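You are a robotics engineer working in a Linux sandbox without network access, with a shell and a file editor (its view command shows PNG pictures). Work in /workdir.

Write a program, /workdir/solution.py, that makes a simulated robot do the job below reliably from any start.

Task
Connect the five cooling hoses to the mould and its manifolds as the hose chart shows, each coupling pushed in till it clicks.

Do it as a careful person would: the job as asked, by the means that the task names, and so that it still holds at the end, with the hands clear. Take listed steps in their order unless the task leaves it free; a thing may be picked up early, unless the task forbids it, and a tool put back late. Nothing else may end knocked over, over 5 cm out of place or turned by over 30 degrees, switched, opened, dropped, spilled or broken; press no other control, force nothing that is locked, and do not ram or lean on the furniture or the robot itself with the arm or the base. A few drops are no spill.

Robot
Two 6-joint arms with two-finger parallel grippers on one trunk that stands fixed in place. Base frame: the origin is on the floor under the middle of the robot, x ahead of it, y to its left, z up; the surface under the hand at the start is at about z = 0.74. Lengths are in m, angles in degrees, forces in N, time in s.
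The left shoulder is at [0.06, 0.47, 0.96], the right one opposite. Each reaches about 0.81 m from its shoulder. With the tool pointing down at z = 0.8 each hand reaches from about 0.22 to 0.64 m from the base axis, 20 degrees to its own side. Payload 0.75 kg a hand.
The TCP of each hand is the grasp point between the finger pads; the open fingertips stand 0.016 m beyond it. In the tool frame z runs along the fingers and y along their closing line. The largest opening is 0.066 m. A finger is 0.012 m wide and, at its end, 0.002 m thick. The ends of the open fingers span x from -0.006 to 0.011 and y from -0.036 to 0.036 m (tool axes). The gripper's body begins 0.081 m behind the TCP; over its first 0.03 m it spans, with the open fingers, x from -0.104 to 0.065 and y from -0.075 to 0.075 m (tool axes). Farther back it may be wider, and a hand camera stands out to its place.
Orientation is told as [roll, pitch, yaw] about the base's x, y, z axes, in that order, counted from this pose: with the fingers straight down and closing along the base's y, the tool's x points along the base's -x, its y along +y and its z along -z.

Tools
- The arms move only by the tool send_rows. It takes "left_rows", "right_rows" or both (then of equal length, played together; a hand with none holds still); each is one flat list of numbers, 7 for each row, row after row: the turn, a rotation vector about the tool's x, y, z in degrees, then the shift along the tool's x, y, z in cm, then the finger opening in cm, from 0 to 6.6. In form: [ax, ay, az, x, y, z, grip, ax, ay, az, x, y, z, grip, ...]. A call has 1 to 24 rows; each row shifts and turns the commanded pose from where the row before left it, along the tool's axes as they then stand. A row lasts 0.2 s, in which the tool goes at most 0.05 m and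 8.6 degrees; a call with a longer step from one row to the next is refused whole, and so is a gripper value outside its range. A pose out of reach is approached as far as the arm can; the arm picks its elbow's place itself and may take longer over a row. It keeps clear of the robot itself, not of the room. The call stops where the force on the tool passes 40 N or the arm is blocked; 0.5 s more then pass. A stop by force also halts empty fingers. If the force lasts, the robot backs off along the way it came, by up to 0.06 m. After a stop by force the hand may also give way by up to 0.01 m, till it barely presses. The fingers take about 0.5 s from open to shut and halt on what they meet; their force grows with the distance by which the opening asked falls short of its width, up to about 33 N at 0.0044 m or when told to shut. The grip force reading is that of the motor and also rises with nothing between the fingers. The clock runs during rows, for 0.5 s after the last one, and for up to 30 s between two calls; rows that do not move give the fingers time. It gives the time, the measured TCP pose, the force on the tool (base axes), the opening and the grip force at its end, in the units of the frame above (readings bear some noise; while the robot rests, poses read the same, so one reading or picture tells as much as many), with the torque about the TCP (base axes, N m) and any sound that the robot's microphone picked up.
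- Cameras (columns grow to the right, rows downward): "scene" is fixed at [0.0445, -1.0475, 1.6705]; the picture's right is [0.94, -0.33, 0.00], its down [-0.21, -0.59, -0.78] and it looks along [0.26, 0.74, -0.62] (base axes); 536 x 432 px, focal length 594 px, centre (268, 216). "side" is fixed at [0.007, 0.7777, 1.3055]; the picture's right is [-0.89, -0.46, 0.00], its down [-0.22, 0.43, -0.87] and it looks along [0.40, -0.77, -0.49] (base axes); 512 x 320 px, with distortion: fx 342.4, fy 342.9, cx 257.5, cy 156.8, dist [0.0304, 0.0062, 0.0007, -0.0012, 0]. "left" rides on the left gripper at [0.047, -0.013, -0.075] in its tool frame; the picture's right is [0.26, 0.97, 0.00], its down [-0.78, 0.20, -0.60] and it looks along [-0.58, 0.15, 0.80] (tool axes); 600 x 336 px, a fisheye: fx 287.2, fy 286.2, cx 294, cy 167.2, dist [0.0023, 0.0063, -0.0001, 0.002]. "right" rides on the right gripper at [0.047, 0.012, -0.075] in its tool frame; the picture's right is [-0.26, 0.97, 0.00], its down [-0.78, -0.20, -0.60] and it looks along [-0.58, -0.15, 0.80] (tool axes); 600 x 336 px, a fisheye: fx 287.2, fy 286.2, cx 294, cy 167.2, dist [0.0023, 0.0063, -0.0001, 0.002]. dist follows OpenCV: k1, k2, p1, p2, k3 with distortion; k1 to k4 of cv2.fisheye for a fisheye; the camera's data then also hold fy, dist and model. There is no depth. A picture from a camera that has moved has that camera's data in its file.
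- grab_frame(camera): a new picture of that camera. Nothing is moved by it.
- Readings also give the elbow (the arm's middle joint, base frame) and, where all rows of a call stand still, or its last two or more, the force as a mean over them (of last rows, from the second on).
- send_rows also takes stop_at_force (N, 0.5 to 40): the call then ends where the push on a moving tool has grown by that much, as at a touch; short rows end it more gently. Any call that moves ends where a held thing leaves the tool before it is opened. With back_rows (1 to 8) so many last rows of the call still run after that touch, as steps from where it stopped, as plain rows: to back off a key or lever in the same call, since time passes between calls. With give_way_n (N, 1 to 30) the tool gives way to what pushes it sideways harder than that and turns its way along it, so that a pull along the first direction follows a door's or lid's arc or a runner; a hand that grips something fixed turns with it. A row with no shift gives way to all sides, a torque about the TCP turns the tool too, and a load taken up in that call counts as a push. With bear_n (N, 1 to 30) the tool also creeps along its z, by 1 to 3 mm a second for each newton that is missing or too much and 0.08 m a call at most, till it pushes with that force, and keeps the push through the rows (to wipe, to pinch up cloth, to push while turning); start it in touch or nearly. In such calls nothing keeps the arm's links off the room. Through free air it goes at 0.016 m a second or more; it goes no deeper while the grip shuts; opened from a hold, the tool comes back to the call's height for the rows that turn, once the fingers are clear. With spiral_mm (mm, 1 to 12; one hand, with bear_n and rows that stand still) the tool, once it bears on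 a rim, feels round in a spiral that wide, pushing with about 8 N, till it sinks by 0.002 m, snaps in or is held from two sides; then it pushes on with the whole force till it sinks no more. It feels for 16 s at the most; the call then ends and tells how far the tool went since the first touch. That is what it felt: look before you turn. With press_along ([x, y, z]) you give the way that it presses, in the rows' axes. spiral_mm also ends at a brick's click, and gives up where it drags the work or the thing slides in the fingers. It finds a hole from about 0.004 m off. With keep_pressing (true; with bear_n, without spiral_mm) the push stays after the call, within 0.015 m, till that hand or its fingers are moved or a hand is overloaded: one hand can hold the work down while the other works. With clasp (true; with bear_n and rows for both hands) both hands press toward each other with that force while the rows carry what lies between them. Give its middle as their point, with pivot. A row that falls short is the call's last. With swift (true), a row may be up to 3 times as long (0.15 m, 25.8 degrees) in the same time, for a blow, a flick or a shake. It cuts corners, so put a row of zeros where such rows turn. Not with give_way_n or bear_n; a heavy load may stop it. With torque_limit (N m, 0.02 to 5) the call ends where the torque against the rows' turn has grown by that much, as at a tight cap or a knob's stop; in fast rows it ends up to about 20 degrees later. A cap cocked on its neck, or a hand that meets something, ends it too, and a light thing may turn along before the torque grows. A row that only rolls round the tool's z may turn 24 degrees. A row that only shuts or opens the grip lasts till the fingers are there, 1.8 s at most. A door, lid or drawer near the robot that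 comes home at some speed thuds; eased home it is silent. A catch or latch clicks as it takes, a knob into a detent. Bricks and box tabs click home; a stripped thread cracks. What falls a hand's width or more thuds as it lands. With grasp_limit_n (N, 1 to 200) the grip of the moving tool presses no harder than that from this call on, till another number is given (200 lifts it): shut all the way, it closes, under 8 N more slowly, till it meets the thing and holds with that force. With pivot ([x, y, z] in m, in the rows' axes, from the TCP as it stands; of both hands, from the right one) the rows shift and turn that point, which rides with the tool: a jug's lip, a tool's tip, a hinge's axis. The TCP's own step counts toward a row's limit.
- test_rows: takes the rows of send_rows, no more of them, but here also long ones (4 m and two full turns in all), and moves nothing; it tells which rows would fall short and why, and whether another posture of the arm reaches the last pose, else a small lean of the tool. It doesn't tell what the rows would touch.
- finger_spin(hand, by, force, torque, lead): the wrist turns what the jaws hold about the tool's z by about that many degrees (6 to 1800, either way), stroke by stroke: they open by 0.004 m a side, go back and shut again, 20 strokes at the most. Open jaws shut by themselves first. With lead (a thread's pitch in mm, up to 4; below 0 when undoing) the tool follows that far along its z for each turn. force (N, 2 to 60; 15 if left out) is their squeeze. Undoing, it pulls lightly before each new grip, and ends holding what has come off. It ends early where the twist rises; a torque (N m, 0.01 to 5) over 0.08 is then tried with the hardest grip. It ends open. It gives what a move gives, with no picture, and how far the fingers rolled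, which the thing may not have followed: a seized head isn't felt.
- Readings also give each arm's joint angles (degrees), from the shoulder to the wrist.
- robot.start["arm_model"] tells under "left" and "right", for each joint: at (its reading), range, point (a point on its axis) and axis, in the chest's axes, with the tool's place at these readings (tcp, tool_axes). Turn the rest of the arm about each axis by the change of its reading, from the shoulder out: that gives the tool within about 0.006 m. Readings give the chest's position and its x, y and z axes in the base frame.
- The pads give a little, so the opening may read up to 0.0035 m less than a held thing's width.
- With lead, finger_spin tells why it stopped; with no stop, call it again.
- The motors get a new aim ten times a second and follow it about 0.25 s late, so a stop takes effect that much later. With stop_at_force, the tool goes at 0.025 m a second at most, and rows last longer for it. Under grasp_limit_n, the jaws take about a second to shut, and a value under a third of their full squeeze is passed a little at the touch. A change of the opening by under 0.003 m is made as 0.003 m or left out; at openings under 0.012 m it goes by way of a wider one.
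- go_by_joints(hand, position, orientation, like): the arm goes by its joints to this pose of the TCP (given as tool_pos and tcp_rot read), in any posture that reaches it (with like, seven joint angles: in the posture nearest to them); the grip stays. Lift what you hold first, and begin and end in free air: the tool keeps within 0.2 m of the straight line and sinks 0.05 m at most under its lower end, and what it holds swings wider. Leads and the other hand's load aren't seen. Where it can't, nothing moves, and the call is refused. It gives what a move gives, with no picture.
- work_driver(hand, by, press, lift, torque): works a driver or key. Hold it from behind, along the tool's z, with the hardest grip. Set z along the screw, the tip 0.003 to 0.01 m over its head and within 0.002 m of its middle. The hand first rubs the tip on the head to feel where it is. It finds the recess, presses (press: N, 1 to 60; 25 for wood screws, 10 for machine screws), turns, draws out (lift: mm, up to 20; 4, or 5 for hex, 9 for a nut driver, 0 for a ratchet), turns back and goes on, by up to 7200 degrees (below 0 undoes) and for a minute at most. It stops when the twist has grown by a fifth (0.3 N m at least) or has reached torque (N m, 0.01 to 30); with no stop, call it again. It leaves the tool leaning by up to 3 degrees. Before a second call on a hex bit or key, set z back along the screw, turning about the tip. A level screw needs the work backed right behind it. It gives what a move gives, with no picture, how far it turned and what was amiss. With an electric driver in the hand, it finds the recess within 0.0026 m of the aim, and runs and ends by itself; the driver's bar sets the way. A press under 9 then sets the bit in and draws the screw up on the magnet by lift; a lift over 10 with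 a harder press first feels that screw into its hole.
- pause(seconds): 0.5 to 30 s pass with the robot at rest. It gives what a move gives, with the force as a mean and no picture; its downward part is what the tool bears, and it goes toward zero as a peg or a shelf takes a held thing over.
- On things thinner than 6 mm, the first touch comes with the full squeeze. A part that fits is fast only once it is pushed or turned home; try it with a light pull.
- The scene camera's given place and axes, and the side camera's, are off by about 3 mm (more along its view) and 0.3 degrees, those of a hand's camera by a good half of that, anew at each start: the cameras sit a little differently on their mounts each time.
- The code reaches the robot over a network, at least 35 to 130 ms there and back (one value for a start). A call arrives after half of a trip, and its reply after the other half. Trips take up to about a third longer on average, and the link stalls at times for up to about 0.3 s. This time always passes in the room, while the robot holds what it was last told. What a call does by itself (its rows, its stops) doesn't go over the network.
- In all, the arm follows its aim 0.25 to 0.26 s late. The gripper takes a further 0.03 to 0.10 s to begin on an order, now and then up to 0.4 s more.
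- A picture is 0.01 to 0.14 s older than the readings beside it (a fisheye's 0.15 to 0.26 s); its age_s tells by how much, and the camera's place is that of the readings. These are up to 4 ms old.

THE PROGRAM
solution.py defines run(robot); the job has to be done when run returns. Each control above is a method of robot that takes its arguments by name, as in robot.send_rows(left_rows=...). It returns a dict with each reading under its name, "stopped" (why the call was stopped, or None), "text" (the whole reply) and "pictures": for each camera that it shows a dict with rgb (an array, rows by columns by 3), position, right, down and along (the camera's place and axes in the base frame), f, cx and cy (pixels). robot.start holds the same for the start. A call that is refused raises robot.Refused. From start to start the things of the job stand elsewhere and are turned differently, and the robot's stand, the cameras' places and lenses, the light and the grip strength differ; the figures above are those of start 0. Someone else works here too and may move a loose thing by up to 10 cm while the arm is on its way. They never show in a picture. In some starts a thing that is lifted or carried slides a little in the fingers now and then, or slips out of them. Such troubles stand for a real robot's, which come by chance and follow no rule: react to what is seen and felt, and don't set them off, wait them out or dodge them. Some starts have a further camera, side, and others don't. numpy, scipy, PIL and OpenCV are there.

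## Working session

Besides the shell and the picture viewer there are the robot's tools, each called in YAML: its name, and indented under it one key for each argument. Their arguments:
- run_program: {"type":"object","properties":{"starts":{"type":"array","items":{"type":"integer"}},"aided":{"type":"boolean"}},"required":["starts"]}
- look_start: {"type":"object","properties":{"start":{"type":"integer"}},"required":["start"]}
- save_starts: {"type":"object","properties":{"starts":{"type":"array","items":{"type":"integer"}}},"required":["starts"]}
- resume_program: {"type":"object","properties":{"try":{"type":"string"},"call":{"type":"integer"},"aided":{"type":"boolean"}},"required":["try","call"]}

Start 0 reads:
t: 0.0
left_tool_pos: [0.3343, 0.1131, 1.0075]
left_tcp_rot: [0.7, 0.5, -0.2]
left_ft_force: [-0.3, 0.3, -0.2]
left_torque: [0.01, 0.05, -0.02]
left_opening: 0.066
left_grasp_force: 0.0
left_joint angles: [52.5, 19.0, 0.0, 74.4, 0.0, 87.6, 52.2]
left_elbow: [0.1541, 0.348, 1.224]
right_tool_pos: [0.2723, -0.0963, 1.0552]
right_tcp_rot: [-0.6, 0.3, 0.2]
right_ft_force: [0.0, 0.1, -0.7]
right_torque: [0.02, 0.02, -0.01]
right_opening: 0.066
right_grasp_force: 0.2
right_joint angles: [60.4, 14.5, 0.0, 71.7, 0.0, 94.5, 60.1]
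right_elbow: [0.126, -0.3539, 1.2349]
chest position: [0.0, -0.0, 0.9602]
chest axes: [[1.0, 0.0, 0.0], [0.0, 1.0, 0.0], [0.0, 0.0, 1.0]]
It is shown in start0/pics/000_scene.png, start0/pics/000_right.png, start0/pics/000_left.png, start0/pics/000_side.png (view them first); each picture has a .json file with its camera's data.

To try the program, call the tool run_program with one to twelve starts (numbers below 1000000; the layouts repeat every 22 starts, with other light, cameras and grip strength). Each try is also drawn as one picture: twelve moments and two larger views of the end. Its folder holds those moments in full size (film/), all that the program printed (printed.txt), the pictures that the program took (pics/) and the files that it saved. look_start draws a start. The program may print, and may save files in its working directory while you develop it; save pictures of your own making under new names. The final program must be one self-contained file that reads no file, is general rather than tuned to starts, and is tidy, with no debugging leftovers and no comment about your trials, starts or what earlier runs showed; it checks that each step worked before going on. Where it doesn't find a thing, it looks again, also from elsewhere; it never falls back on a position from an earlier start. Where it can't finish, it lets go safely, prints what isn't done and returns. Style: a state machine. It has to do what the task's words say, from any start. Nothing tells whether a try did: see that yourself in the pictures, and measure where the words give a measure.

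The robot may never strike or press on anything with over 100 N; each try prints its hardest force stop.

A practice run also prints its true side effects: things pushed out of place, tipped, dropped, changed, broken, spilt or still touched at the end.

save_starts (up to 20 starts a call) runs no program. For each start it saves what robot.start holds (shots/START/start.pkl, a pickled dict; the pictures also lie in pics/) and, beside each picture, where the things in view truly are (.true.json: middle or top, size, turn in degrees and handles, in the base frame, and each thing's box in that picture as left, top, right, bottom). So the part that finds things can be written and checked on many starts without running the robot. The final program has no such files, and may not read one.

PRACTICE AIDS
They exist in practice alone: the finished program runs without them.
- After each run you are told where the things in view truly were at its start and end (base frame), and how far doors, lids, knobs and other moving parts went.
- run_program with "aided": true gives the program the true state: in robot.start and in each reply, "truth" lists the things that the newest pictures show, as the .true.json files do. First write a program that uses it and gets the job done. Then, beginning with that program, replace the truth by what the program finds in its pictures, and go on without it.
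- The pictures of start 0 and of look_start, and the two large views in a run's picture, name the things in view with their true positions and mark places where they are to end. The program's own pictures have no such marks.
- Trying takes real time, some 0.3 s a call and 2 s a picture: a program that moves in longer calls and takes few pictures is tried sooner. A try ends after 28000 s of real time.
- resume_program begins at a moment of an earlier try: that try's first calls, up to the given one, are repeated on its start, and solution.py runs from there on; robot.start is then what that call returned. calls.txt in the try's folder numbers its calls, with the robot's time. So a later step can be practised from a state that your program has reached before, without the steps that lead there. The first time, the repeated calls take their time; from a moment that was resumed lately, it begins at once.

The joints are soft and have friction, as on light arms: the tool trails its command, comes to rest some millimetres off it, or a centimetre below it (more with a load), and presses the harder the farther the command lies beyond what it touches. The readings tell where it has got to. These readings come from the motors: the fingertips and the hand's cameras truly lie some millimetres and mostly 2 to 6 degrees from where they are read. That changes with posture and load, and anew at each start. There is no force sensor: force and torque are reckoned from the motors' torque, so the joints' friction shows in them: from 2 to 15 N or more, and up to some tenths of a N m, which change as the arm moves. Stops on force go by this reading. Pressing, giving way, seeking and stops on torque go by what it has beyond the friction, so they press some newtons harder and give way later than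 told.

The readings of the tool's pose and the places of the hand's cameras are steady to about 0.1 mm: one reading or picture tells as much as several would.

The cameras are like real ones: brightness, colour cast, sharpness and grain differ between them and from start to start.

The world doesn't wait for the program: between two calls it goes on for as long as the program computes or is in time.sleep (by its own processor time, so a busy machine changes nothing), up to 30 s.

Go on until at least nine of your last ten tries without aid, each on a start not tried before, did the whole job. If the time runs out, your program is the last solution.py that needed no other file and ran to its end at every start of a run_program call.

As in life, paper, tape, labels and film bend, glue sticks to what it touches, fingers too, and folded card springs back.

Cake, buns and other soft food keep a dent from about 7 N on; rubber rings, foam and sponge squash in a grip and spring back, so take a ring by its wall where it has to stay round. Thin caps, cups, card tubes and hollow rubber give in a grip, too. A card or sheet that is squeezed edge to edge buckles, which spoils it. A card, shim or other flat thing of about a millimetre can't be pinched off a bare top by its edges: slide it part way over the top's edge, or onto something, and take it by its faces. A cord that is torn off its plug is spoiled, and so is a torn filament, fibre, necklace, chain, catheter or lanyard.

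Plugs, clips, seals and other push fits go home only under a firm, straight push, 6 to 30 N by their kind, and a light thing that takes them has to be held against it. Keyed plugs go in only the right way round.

```bash
cd /workdir; ls -laR . | head -50; nproc; free -g; python3 -c "import cv2, numpy, scipy; print(cv2.__version__, numpy.__version__, scipy.__version__)"
```

```text
.:
total 16
drwxr-xr-x  4 agent agent 4096 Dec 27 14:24 .
drwxr-xr-x 22 root  root  4096 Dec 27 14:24 ..
drwxr-xr-x  2 agent agent 4096 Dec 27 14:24 pics
drwxr-xr-x  3 agent agent 4096 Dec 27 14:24 start0

./pics:
total 8
drwxr-xr-x 2 agent agent 4096 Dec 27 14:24 .
drwxr-xr-x 4 agent agent 4096 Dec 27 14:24 ..

./start0:
total 12
drwxr-xr-x 3 agent agent 4096 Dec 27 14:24 .
drwxr-xr-x 4 agent agent 4096 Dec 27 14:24 ..
drwxr-xr-x 2 agent agent 4096 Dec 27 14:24 pics

./start0/pics:
total 1216
drwxr-xr-x 2 agent agent   4096 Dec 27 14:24 .
drwxr-xr-x 3 agent agent   4096 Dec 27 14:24 ..
-rw-r--r-- 1 agent agent    273 Jan  1  1970 000_left.json
-rw-r--r-- 1 agent agent 270213 Jan  1  1970 000_left.png
-rw-r--r-- 1 agent agent    275 Jan  1  1970 000_right.json
-rw-r--r-- 1 agent agent 303054 Jan  1  1970 000_right.png
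-rw-r--r-- 1 agent agent    197 Jan  1  1970 000_scene.json
-rw-r--r-- 1 agent agent 399562 Jan  1  1970 000_scene.png
-rw-r--r-- 1 agent agent    276 Jan  1  1970 000_side.json
-rw-r--r-- 1 agent agent 241951 Jan  1  1970 000_side.png
2
               total        used        free      shared  buff/cache   available
Mem:               3           0           3           0           0           3
Swap:              0           0           0
4.12.0 2.3.5 1.16.1
```

View /workdir/start0/pics/000_scene.png

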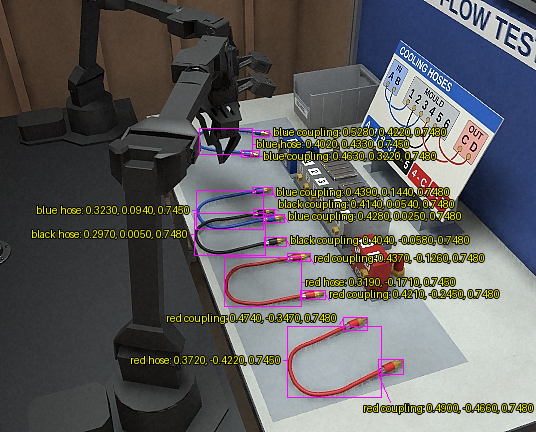

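View /workdir/start0/pics/000_right.png

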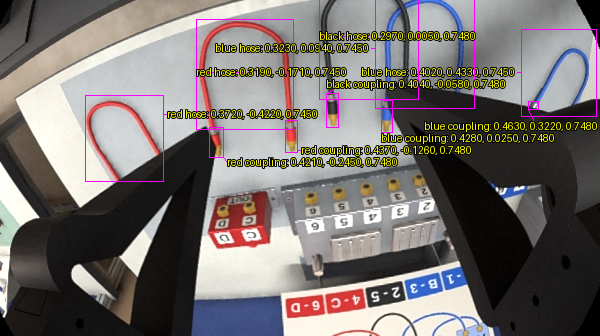

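View /workdir/start0/pics/000_left.png

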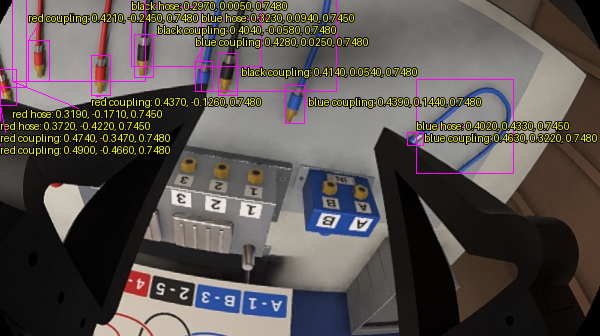

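View /workdir/start0/pics/000_side.png

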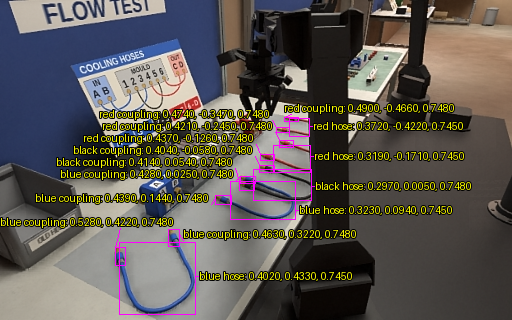

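save_starts:
  starts: [0,1,2,3,4,5,6,7,8,9,10,11,12,13,14,15,16,17,18,19]

```text
shots/0: start.pkl, pics/000_scene.true.json, pics/000_right.true.json, pics/000_left.true.json, pics/000_side.true.json
shots/1: start.pkl, pics/000_scene.true.json, pics/000_right.true.json, pics/000_left.true.json, pics/000_side.true.json
shots/2: start.pkl, pics/000_scene.true.json, pics/000_right.true.json, pics/000_left.true.json, pics/000_side.true.json
shots/3: start.pkl, pics/000_scene.true.json, pics/000_right.true.json, pics/000_left.true.json, pics/000_side.true.json
shots/4: start.pkl, pics/000_scene.true.json, pics/000_right.true.json, pics/000_left.true.json, pics/000_side.true.json
shots/5: start.pkl, pics/000_scene.true.json, pics/000_right.true.json, pics/000_left.true.json, pics/000_side.true.json
shots/6: start.pkl, pics/000_scene.true.json, pics/000_right.true.json, pics/000_left.true.json, pics/000_side.true.json
shots/7: start.pkl, pics/000_scene.true.json, pics/000_right.true.json, pics/000_left.true.json, pics/000_side.true.json
shots/8: start.pkl, pics/000_scene.true.json, pics/000_right.true.json, pics/000_left.true.json, pics/000_side.true.json
shots/9: start.pkl, pics/000_scene.true.json, pics/000_right.true.json, pics/000_left.true.json, pics/000_side.true.json
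shots/10: start.pkl, pics/000_scene.true.json, pics/000_right.true.json, pics/000_left.true.json, pics/000_side.true.json
shots/11: start.pkl, pics/000_scene.true.json, pics/000_right.true.json, pics/000_left.true.json, pics/000_side.true.json
shots/12: start.pkl, pics/000_scene.true.json, pics/000_right.true.json, pics/000_left.true.json, pics/000_side.true.json
shots/13: start.pkl, pics/000_scene.true.json, pics/000_right.true.json, pics/000_left.true.json, pics/000_side.true.json
shots/14: start.pkl, pics/000_scene.true.json, pics/000_right.true.json, pics/000_left.true.json, pics/000_side.true.json
shots/15: start.pkl, pics/000_scene.true.json, pics/000_right.true.json, pics/000_left.true.json, pics/000_side.true.json
shots/16: start.pkl, pics/000_scene.true.json, pics/000_right.true.json, pics/000_left.true.json, pics/000_side.true.json
shots/17: start.pkl, pics/000_scene.true.json, pics/000_right.true.json, pics/000_left.true.json, pics/000_side.true.json
shots/18: start.pkl, pics/000_scene.true.json, pics/000_right.true.json, pics/000_left.true.json, pics/000_side.true.json
shots/19: start.pkl, pics/000_scene.true.json, pics/000_right.true.json, pics/000_left.true.json, pics/000_side.true.json
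```

```bash
cd /workdir; cat start0/pics/*.json; pip list 2>/dev/null; which gcc g++ cc
```

```text
{"position": [0.2885, 0.0983, 1.0832], "right": [-0.2511, 0.9679, 0.0131], "down": [0.7813, 0.1946, 0.5931], "along": [0.5715, 0.1591, -0.8051], "f": 287.2, "cx": 294.0, "cy": 167.2, "fy": 286.2, "dist": [0.0023, 0.0063, -0.0001, 0.002], "model": "fisheye", "age_s": 0.193}{"position": [0.2247, -0.0827, 1.1306], "right": [0.2523, 0.9675, -0.0121], "down": [0.7797, -0.196, 0.5946], "along": [0.5729, -0.1595, -0.8039], "f": 287.2, "cx": 294.0, "cy": 167.2, "fy": 286.2, "dist": [0.0023, 0.0063, -0.0001, 0.002], "model": "fisheye", "age_s": 0.193}{"position": [0.0445, -1.0475, 1.6705], "right": [0.9443, -0.329, 0.0], "down": [-0.2054, -0.5895, -0.7812], "along": [0.257, 0.7377, -0.6243], "f": 593.5, "cx": 268.0, "cy": 216.0, "age_s": 0.037}{"position": [0.007, 0.7777, 1.3055], "right": [-0.8874, -0.4609, 0.0], "down": [-0.2247, 0.4326, -0.8732], "along": [0.4025, -0.7749, -0.4875], "f": 342.4, "cx": 257.5, "cy": 156.8, "fy": 342.9, "dist": [0.0304, 0.0062, 0.0007, -0.0012, 0], "model": "radial", "age_s": 0.035}which: no gcc in (/usr/local/sbin:/usr/local/bin:/usr/sbin:/usr/bin:/sbin:/bin)
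which: no g++ in (/usr/local/sbin:/usr/local/bin:/usr/sbin:/usr/bin:/sbin:/bin)
which: no cc in (/usr/local/sbin:/usr/local/bin:/usr/sbin:/usr/bin:/sbin:/bin)
```

```bash
cd /workdir; ls -R shots/0; cat shots/0/pics/000_scene.true.json; echo; python3 -c "
import pickle
d=pickle.load(open('shots/0/start.pkl','rb'))
for k,v in d.items():
    if k=='pictures':
        for c,p in v.items(): print(c,{a:(b.shape if hasattr(b,'shape') else b) for a,b in p.items()})
    else: print(k,':',v)
"; python3 -c "
import pkgutil
print([m.name for m in pkgutil.iter_modules() if not m.name.startswith('_')])"
```

```text
shots/0:
pics
start.pkl

shots/0/pics:
000_left.json
000_left.png
000_left.true.json
000_right.json
000_right.png
000_right.true.json
000_scene.json
000_scene.png
000_scene.true.json
000_side.json
000_side.png
000_side.true.json
{"time_s": 0.0, "things": [{"name": "blue hose", "centre": [0.402, 0.433, 0.745], "corners": [[0.339, 0.419, 0.744], [0.443, 0.335, 0.748], [0.508, 0.436, 0.748], [0.381, 0.496, 0.744]], "top_z": 0.748, "box": [199, 128, 252, 154]}, {"name": "blue coupling", "centre": [0.528, 0.422, 0.748], "size": [0.016, 0.016, 0.052], "yaw": -123.0, "tilt": 90, "foot_top_z": [0.74, 0.756], "box": [252, 130, 269, 136]}, {"name": "blue coupling", "centre": [0.463, 0.322, 0.748], "size": [0.016, 0.016, 0.052], "yaw": -123.0, "tilt": 90, "foot_top_z": [0.74, 0.756], "box": [241, 150, 259, 157]}, {"name": "blue hose", "centre": [0.323, 0.094, 0.745], "corners": [[0.274, 0.051, 0.744], [0.404, 0.027, 0.748], [0.415, 0.146, 0.748], [0.274, 0.139, 0.744]], "top_z": 0.748, "box": [196, 190, 263, 229]}, {"name": "blue coupling", "centre": [0.439, 0.144, 0.748], "size": [0.016, 0.016, 0.052], "yaw": -95.0, "tilt": 90, "foot_top_z": [0.74, 0.756], "box": [252, 187, 272, 194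]}, {"name": "blue coupling", "centre": [0.428, 0.025, 0.748], "size": [0.016, 0.016, 0.052], "yaw": -95.0, "tilt": 90, "foot_top_z": [0.74, 0.756], "box": [263, 214, 284, 222]}, {"name": "black hose", "centre": [0.297, 0.005, 0.748], "corners": [[0.242, -0.03, 0.745], [0.38, -0.056, 0.748], [0.39, 0.055, 0.748], [0.241, 0.042, 0.752]], "top_z": 0.752, "box": [194, 213, 265, 255]}, {"name": "black coupling", "centre": [0.414, 0.054, 0.748], "size": [0.016, 0.016, 0.052], "yaw": -93.0, "tilt": 90, "foot_top_z": [0.739, 0.757], "box": [253, 209, 274, 217]}, {"name": "black coupling", "centre": [0.404, -0.058, 0.748], "size": [0.016, 0.016, 0.052], "yaw": -93.0, "tilt": 90, "foot_top_z": [0.739, 0.757], "box": [264, 237, 286, 246]}, {"name": "red hose", "centre": [0.319, -0.171, 0.745], "corners": [[0.261, -0.205, 0.744], [0.397, -0.242, 0.748], [0.413, -0.123, 0.748], [0.28, -0.119, 0.744]], "top_z": 0.748, "box": [224, 257, 301, 306]}, {"name": "red coupling", "centre": [0.437, -0.126, 0.748], "size": [0.016, 0.016, 0.052], "yaw": -97.0, "tilt": 90, "foot_top_z": [0.74, 0.756], "box": [287, 253, 310, 261]}, {"name": "red coupling", "centre": [0.421, -0.245, 0.748], "size": [0.016, 0.016, 0.052], "yaw": -97.0, "tilt": 90, "foot_top_z": [0.74, 0.756], "box": [300, 290, 325, 299]}, {"name": "red hose", "centre": [0.372, -0.422, 0.745], "corners": [[0.32, -0.381, 0.744], [0.325, -0.469, 0.744], [0.466, -0.469, 0.748], [0.45, -0.35, 0.748]], "top_z": 0.748, "box": [287, 326, 381, 397]}, {"name": "red coupling", "centre": [0.474, -0.347, 0.748], "size": [0.016, 0.016, 0.052], "yaw": -82.0, "tilt": 90, "foot_top_z": [0.74, 0.756], "box": [343, 317, 367, 330]}, {"name": "red coupling", "centre": [0.49, -0.466, 0.748], "size": [0.016, 0.016, 0.052], "yaw": -82.0, "tilt": 90, "foot_top_z":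 [0.74, 0.756], "box": [378, 359, 403, 374]}]}
stopped : None
text : t: 0.0
left_tool_pos: [0.3343, 0.1131, 1.0075]
left_tcp_rot: [0.7, 0.5, -0.2]
left_ft_force: [-0.3, 0.3, -0.2]
left_torque: [0.01, 0.05, -0.02]
left_opening: 0.066
left_grasp_force: 0.0
left_joint angles: [52.5, 19.0, 0.0, 74.4, 0.0, 87.6, 52.2]
left_elbow: [0.1541, 0.348, 1.224]
right_tool_pos: [0.2723, -0.0963, 1.0552]
right_tcp_rot: [-0.6, 0.3, 0.2]
right_ft_force: [0.0, 0.1, -0.7]
right_torque: [0.02, 0.02, -0.01]
right_opening: 0.066
right_grasp_force: 0.2
right_joint angles: [60.4, 14.5, 0.0, 71.7, 0.0, 94.5, 60.1]
right_elbow: [0.126, -0.3539, 1.2349]
chest position: [0.0, -0.0, 0.9602]
chest axes: [[1.0, 0.0, 0.0], [0.0, 1.0, 0.0], [0.0, 0.0, 1.0]]
t : 0.0
left_tool_pos : [0.3343, 0.1131, 1.0075]
left_tcp_rot : [0.7, 0.5, -0.2]
left_ft_force : [-0.3, 0.3, -0.2]
left_torque : [0.01, 0.05, -0.02]
left_opening : 0.066
left_grasp_force : 0.0
left_joint angles : [52.5, 19.0, 0.0, 74.4, 0.0, 87.6, 52.2]
left_elbow : [0.1541, 0.348, 1.224]
right_tool_pos : [0.2723, -0.0963, 1.0552]
right_tcp_rot : [-0.6, 0.3, 0.2]
right_ft_force : [0.0, 0.1, -0.7]
right_torque : [0.02, 0.02, -0.01]
right_opening : 0.066
right_grasp_force : 0.2
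right_joint angles : [60.4, 14.5, 0.0, 71.7, 0.0, 94.5, 60.1]
right_elbow : [0.126, -0.3539, 1.2349]
chest position : [0.0, -0.0, 0.9602]
chest axes : [[1.0, 0.0, 0.0], [0.0, 1.0, 0.0], [0.0, 0.0, 1.0]]
scene {'position': (3,), 'right': (3,), 'down': (3,), 'along': (3,), 'f': 593.5, 'cx': 268.0, 'cy': 216.0, 'age_s': 0.037, 'rgb': (432, 536, 3)}
right {'position': (3,), 'right': (3,), 'down': (3,), 'along': (3,), 'f': 287.2, 'cx': 294.0, 'cy': 167.2, 'fy': 286.2, 'dist': (4,), 'model': 'fisheye', 'age_s': 0.193, 'rgb': (336, 600, 3)}
left {'position': (3,), 'right': (3,), 'down': (3,), 'along': (3,), 'f': 287.2, 'cx': 294.0, 'cy': 167.2, 'fy': 286.2, 'dist': (4,), 'model': 'fisheye', 'age_s': 0.193, 'rgb': (336, 600, 3)}
side {'position': (3,), 'right': (3,), 'down': (3,), 'along': (3,), 'f': 342.4, 'cx': 257.5, 'cy': 156.8, 'fy': 342.9, 'dist': (5,), 'model': 'radial', 'age_s': 0.035, 'rgb': (320, 512, 3)}
arm_model : {'left': {'at': [52.47, 18.96, 0.0, 74.35, -0.03, 87.55, 52.18], 'range': [[-175.0, 175.0], [-104.0, 70.0], [0.0, 0.0], [2.0, 178.0], [-175.0, 175.0], [-105.0, 126.0], [-175.0, 175.0]], 'point': [[0.06, 0.47, -0.048], [0.06, 0.47, 0.0], [0.06, 0.47, 0.0], [0.1537, 0.348, 0.2644], [0.2753, 0.1897, 0.2528], [0.3361, 0.1105, 0.247], [0.3352, 0.1118, 0.1423]], 'axis': [[0.0, 0.0, -1.0], [0.7931, 0.6091, 0.0], [0.0, 0.0, 0.0], [0.7931, 0.6091, 0.0], [-0.6081, 0.7917, 0.0578], [0.7931, 0.6091, 0.0004], [0.0088, -0.0122, 0.9999]], 'slides': [False, False, False, False, False, False, False], 'tcp': [0.3344, 0.113, 0.0473], 'tool_axes': [[-1.0, 0.0042, 0.0081], [0.0043, 0.9999, 0.0122], [-0.008, 0.0122, -0.9999]]}, 'right': {'at': [60.4, 14.53, 0.0, 71.74, 0.03, 94.45, 60.11], 'range': [[-175.0, 175.0], [-104.0, 70.0], [0.0, 0.0], [2.0, 178.0], [-175.0, 175.0], [-105.0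, 126.0], [-175.0, 175.0]], 'point': [[0.06, -0.47, -0.0481], [0.06, -0.47, 0.0], [0.06, -0.47, 0.0], [0.1257, -0.3544, 0.2755], [0.2242, -0.1809, 0.2885], [0.2735, -0.0941, 0.295], [0.2728, -0.0952, 0.1902]], 'axis': [[0.0, 0.0, 1.0], [-0.8695, 0.4939, 0.0], [0.0, 0.0, 0.0], [-0.8695, 0.4939, 0.0], [0.4929, 0.8677, 0.065], [-0.8695, 0.4939, 0.0005], [-0.0067, -0.0107, -0.9999]], 'slides': [False, False, False, False, False, False, False], 'tcp': [0.2723, -0.0963, 0.0952], 'tool_axes': [[-1.0, -0.0043, 0.0059], [-0.0044, 0.9999, -0.0107], [-0.0059, -0.0107, -0.9999]]}}
['cv2', 'robot_link', 'abc', 'antigravity', 'argparse', 'ast', 'asyncio', 'base64', 'bdb', 'bisect', 'bz2', 'cProfile', 'calendar', 'cmd', 'code', 'codecs', 'codeop', 'collections', 'colorsys', 'compileall', 'concurrent', 'configparser', 'contextlib', 'contextvars', 'copy', 'copyreg', 'csv', 'ctypes', 'curses', 'dataclasses', 'datetime', 'dbm', 'decimal', 'difflib', 'dis', 'doctest', 'email', 'encodings', 'ensurepip', 'enum', 'filecmp', 'fileinput', 'fnmatch', 'fractions', 'ftplib', 'functools', 'genericpath', 'getopt', 'getpass', 'gettext', 'glob', 'graphlib', 'gzip', 'hashlib', 'heapq', 'hmac', 'html', 'http', 'idlelib', 'imaplib', 'importlib', 'inspect', 'io', 'ipaddress', 'json', 'keyword', 'linecache', 'locale', 'logging', 'lzma', 'mailbox', 'mimetypes', 'modulefinder', 'multiprocessing', 'netrc', 'ntpath', 'nturl2path', 'numbers', 'opcode', 'operator', 'optparse', 'os', 'pathlib', 'pdb', 'pickle', 'pickletools', 'pkgutil', 'platform', 'plistlib', 'poplib', 'posixpath', 'pprint', 'profile', 'pstats', 'pty', 'py_compile', 'pyclbr', 'pydoc', 'pydoc_data', 'queue', 'quopri', 'random', 're', 'reprlib', 'rlcompleter', 'runpy', 'sched', 'secrets', 'selectors', 'shelve', 'shlex', 'shutil', 'signal', 'site',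 'smtplib', 'socket', 'socketserver', 'sqlite3', 'sre_compile', 'sre_constants', 'sre_parse', 'ssl', 'stat', 'statistics', 'string', 'stringprep', 'struct', 'subprocess', 'symtable', 'sysconfig', 'tabnanny', 'tarfile', 'tempfile', 'test', 'textwrap', 'this', 'threading', 'timeit', 'tkinter', 'token', 'tokenize', 'tomllib', 'trace', 'traceback', 'tracemalloc', 'tty', 'turtle', 'turtledemo', 'types', 'typing', 'unittest', 'urllib', 'uuid', 'venv', 'warnings', 'wave', 'weakref', 'webbrowser', 'wsgiref', 'xml', 'xmlrpc', 'zipapp', 'zipfile', 'zipimport', 'zoneinfo', 'array', 'binascii', 'cmath', 'fcntl', 'grp', 'math', 'mmap', 'pyexpat', 'readline', 'resource', 'select', 'syslog', 'termios', 'unicodedata', 'xxlimited', 'xxlimited_35', 'xxsubtype', 'zlib', 'OpenGL', 'PIL', 'absl', 'etils', 'fsspec', 'glfw', 'importlib_resources', 'mujoco', 'numpy', 'scipy', 'typing_extensions', 'zipp']
```

```bash
cd /workdir; mkdir -p tmp; cat > util.py <<'E'
import pickle, numpy as np, cv2, json
def load(s):
    return pickle.load(open(f'/workdir/shots/{s}/start.pkl','rb'))
def save(name, rgb):
    cv2.imwrite(f'/workdir/tmp/{name}.png', np.ascontiguousarray(rgb[...,::-1]))
def up(im,k): return cv2.resize(im,None,fx=k,fy=k,interpolation=cv2.INTER_CUBIC)
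def grid(ims,n):
    h=max(i.shape[0] for i in ims); w=max(i.shape[1] for i in ims)
    rows=(len(ims)+n-1)//n
    out=np.zeros((rows*h,n*w,3),np.uint8)
    for k,i in enumerate(ims):
        out[(k//n)*h:(k//n)*h+i.shape[0],(k%n)*w:(k%n)*w+i.shape[1]]=i
    return out
E
python3 -c "
from util import *
d=load(0)
save('a',up(d['scene']['rgb'],2.5))
save('b',grid([up(d['right']['rgb'],2),up(d['left']['rgb'],2)],1))
save('c',grid([load(s)['scene']['rgb'] for s in range(1,10)],3))
"
```

```text
Traceback (most recent call last):
  File "<string>", line 4, in <module>
    save('a',up(d['scene']['rgb'],2.5))
                ~^^^^^^^^^
KeyError: 'scene'
```

View /workdir/tmp/a.png

```text
The path /workdir/tmp/a.png does not exist. Please provide a valid path.
```

View /workdir/tmp/b.png

```text
The path /workdir/tmp/b.png does not exist. Please provide a valid path.
```

View /workdir/tmp/c.png

```text
The path /workdir/tmp/c.png does not exist. Please provide a valid path.
```

```bash
cd /workdir; python3 -c "
from util import *
d=load(0)['pictures']
save('a',up(d['scene']['rgb'],2.5))
save('b',grid([up(d['right']['rgb'],2),up(d['left']['rgb'],2)],1))
save('c',grid([load(s)['pictures']['scene']['rgb'] for s in range(1,10)],3))
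"
```

```text
(no output)
```

View /workdir/tmp/a.png

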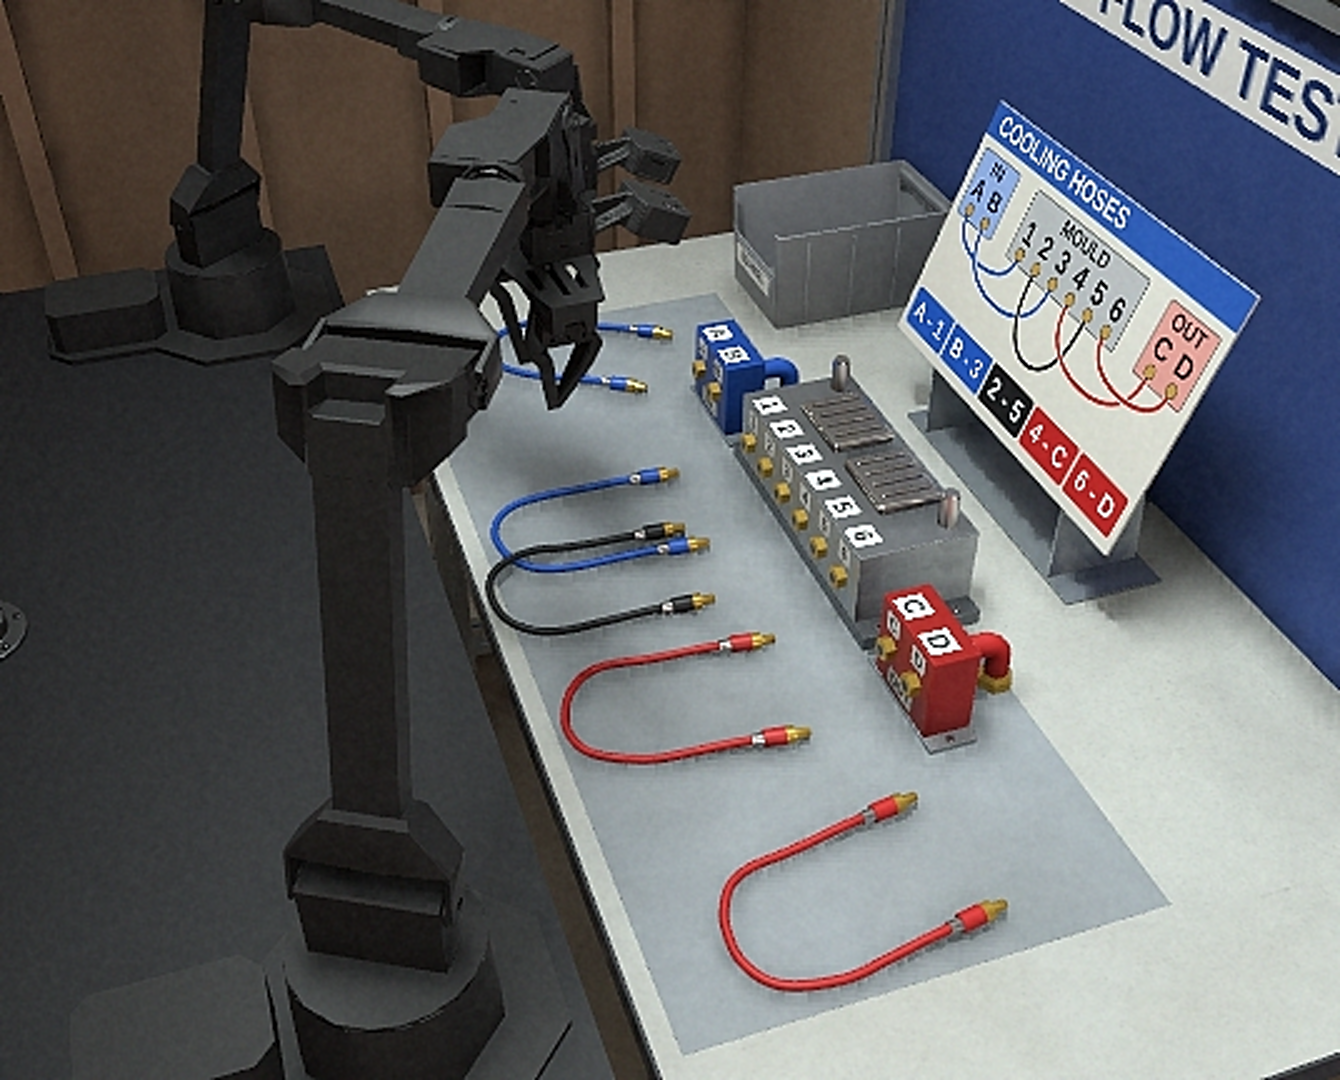

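View /workdir/tmp/b.png

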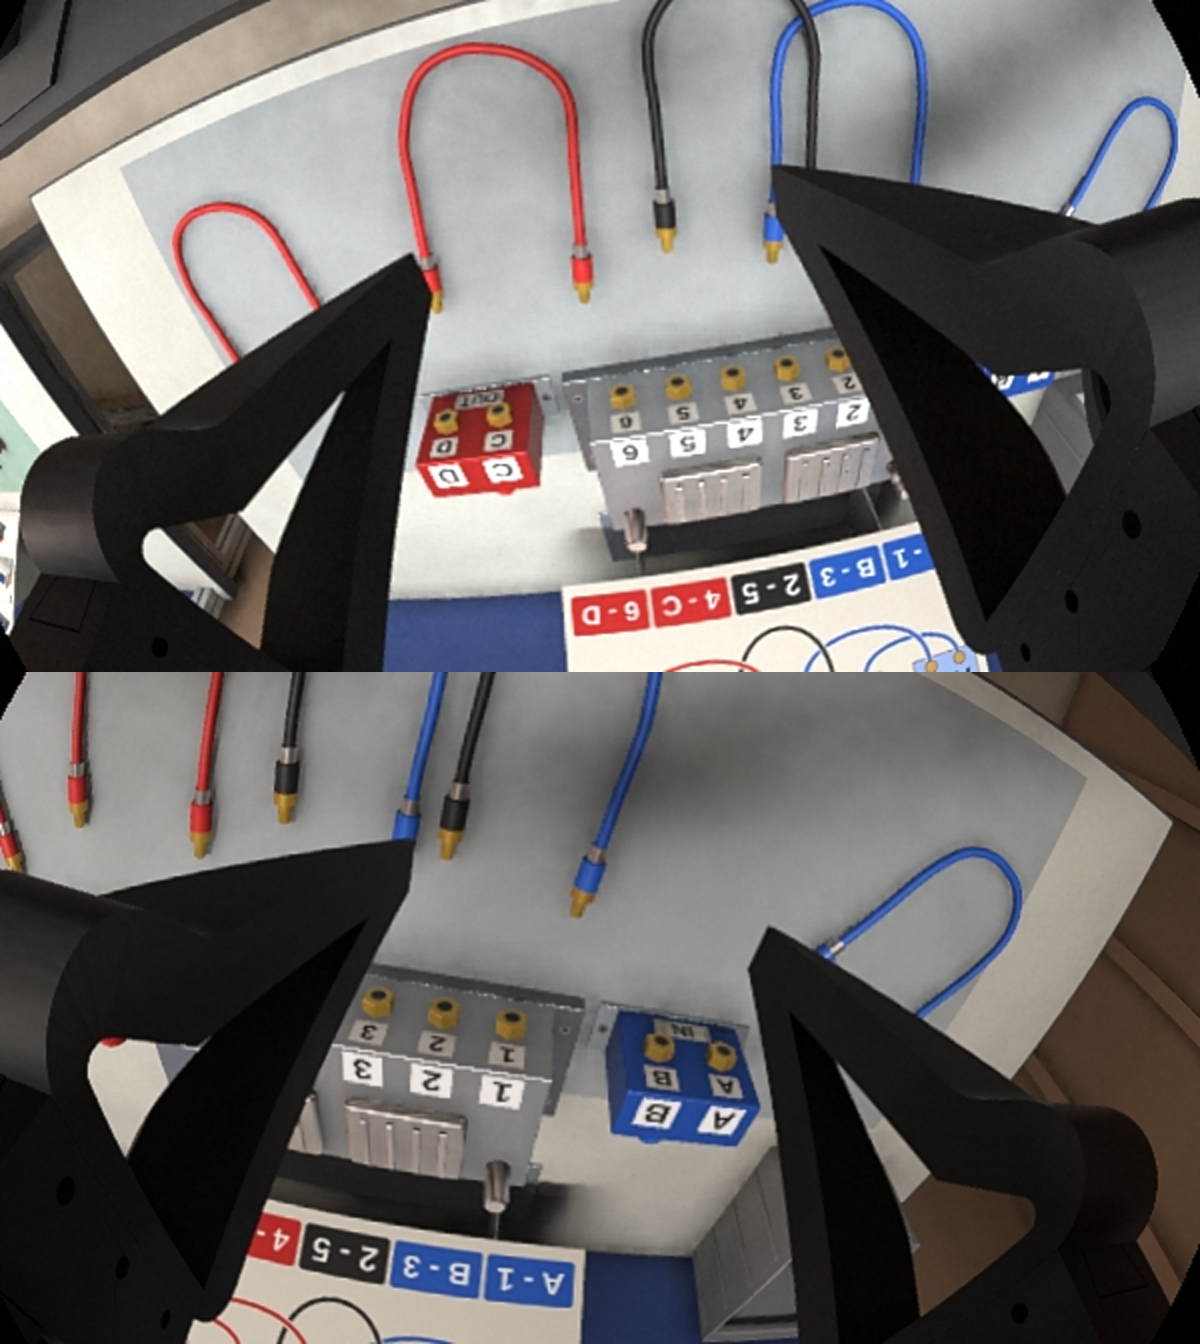

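View /workdir/tmp/c.png

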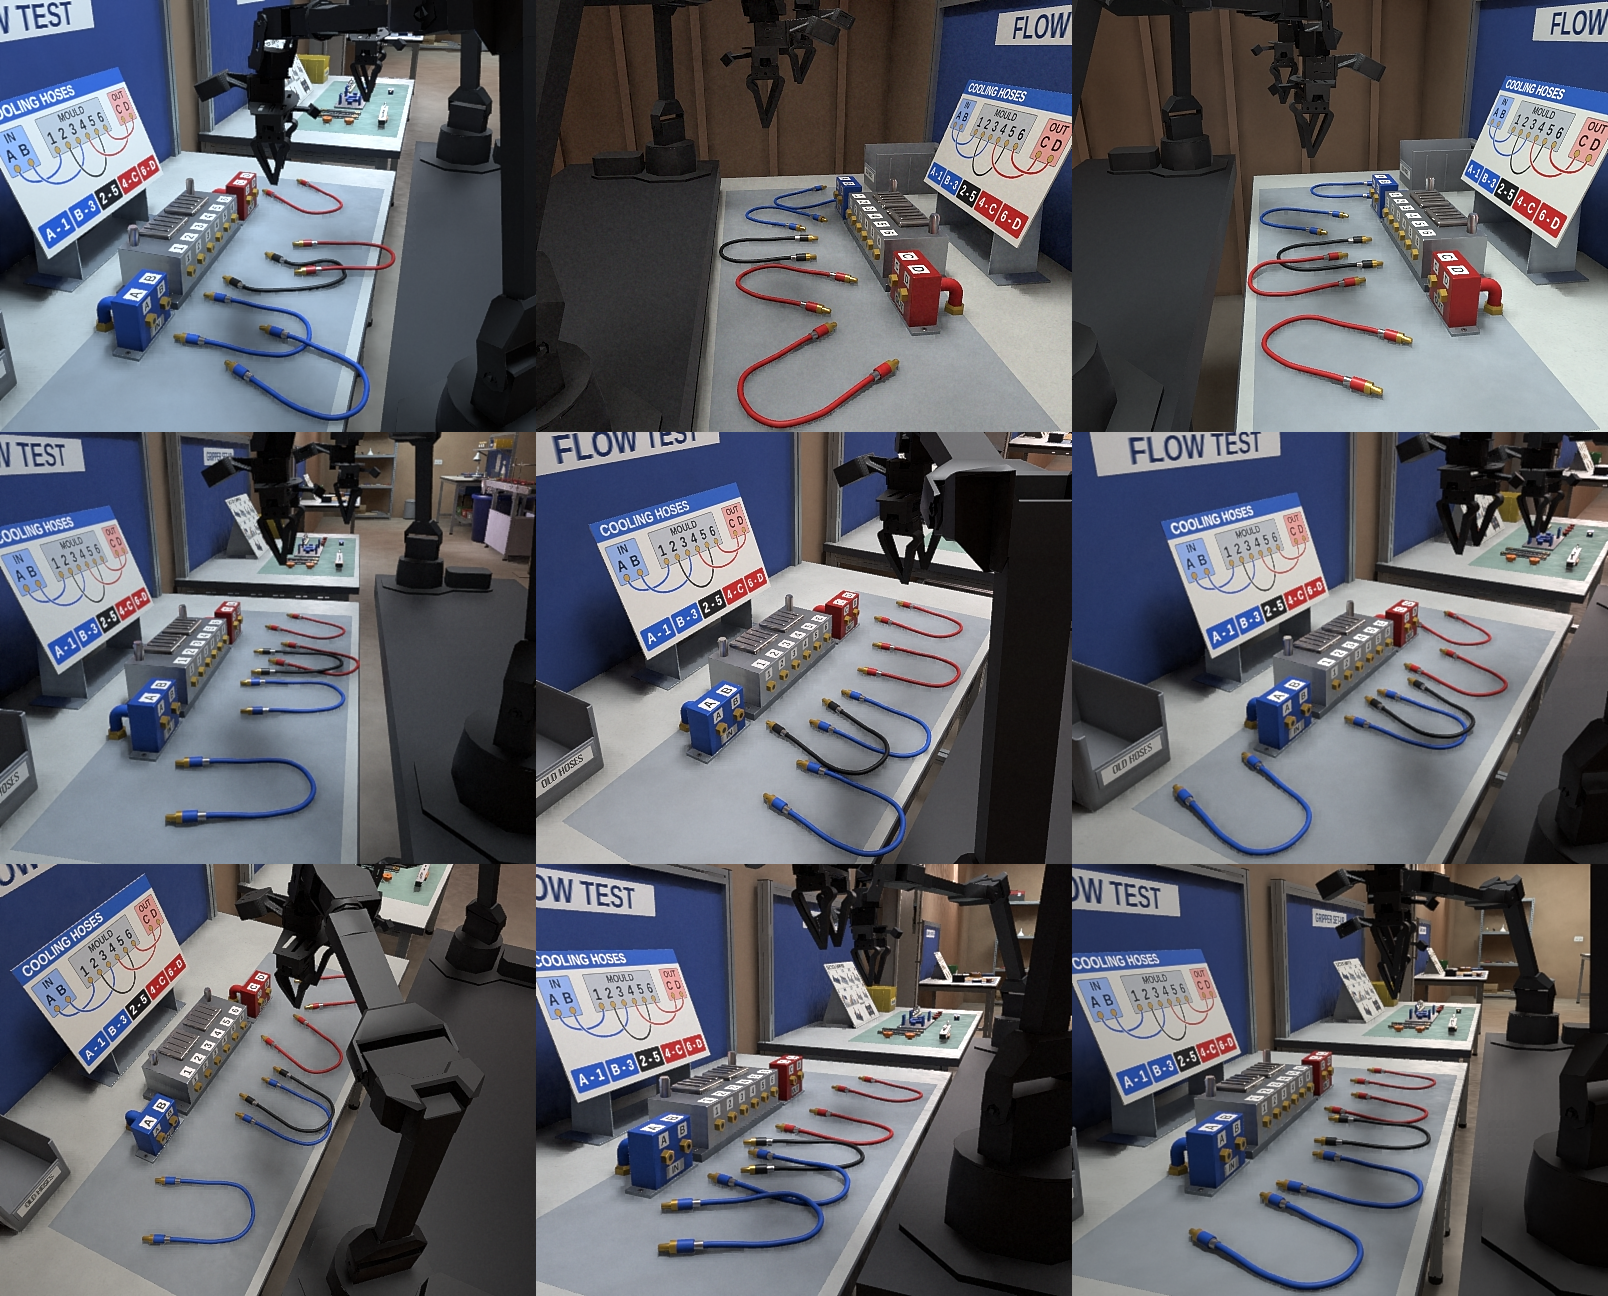

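save_starts:
  starts: [20,21,22,23,24,25,26,27,28,29,30,31,32,33,34,35,36,37,38,39]

```text
shots/20: start.pkl, pics/000_scene.true.json, pics/000_right.true.json, pics/000_left.true.json, pics/000_side.true.json
shots/21: start.pkl, pics/000_scene.true.json, pics/000_right.true.json, pics/000_left.true.json, pics/000_side.true.json
shots/22: start.pkl, pics/000_scene.true.json, pics/000_right.true.json, pics/000_left.true.json, pics/000_side.true.json
shots/23: start.pkl, pics/000_scene.true.json, pics/000_right.true.json, pics/000_left.true.json, pics/000_side.true.json
shots/24: start.pkl, pics/000_scene.true.json, pics/000_right.true.json, pics/000_left.true.json, pics/000_side.true.json
shots/25: start.pkl, pics/000_scene.true.json, pics/000_right.true.json, pics/000_left.true.json, pics/000_side.true.json
shots/26: start.pkl, pics/000_scene.true.json, pics/000_right.true.json, pics/000_left.true.json, pics/000_side.true.json
shots/27: start.pkl, pics/000_scene.true.json, pics/000_right.true.json, pics/000_left.true.json, pics/000_side.true.json
shots/28: start.pkl, pics/000_scene.true.json, pics/000_right.true.json, pics/000_left.true.json, pics/000_side.true.json
shots/29: start.pkl, pics/000_scene.true.json, pics/000_right.true.json, pics/000_left.true.json, pics/000_side.true.json
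shots/30: start.pkl, pics/000_scene.true.json, pics/000_right.true.json, pics/000_left.true.json, pics/000_side.true.json
shots/31: start.pkl, pics/000_scene.true.json, pics/000_right.true.json, pics/000_left.true.json, pics/000_side.true.json
shots/32: start.pkl, pics/000_scene.true.json, pics/000_right.true.json, pics/000_left.true.json, pics/000_side.true.json
shots/33: start.pkl, pics/000_scene.true.json, pics/000_right.true.json, pics/000_left.true.json, pics/000_side.true.json
shots/34: start.pkl, pics/000_scene.true.json, pics/000_right.true.json, pics/000_left.true.json, pics/000_side.true.json
shots/35: start.pkl, pics/000_scene.true.json, pics/000_right.true.json, pics/000_left.true.json, pics/000_side.true.json
shots/36: start.pkl, pics/000_scene.true.json, pics/000_right.true.json, pics/000_left.true.json, pics/000_side.true.json
shots/37: start.pkl, pics/000_scene.true.json, pics/000_right.true.json, pics/000_left.true.json, pics/000_side.true.json
shots/38: start.pkl, pics/000_scene.true.json, pics/000_right.true.json, pics/000_left.true.json, pics/000_side.true.json
shots/39: start.pkl, pics/000_scene.true.json, pics/000_right.true.json, pics/000_left.true.json, pics/000_side.true.json
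```

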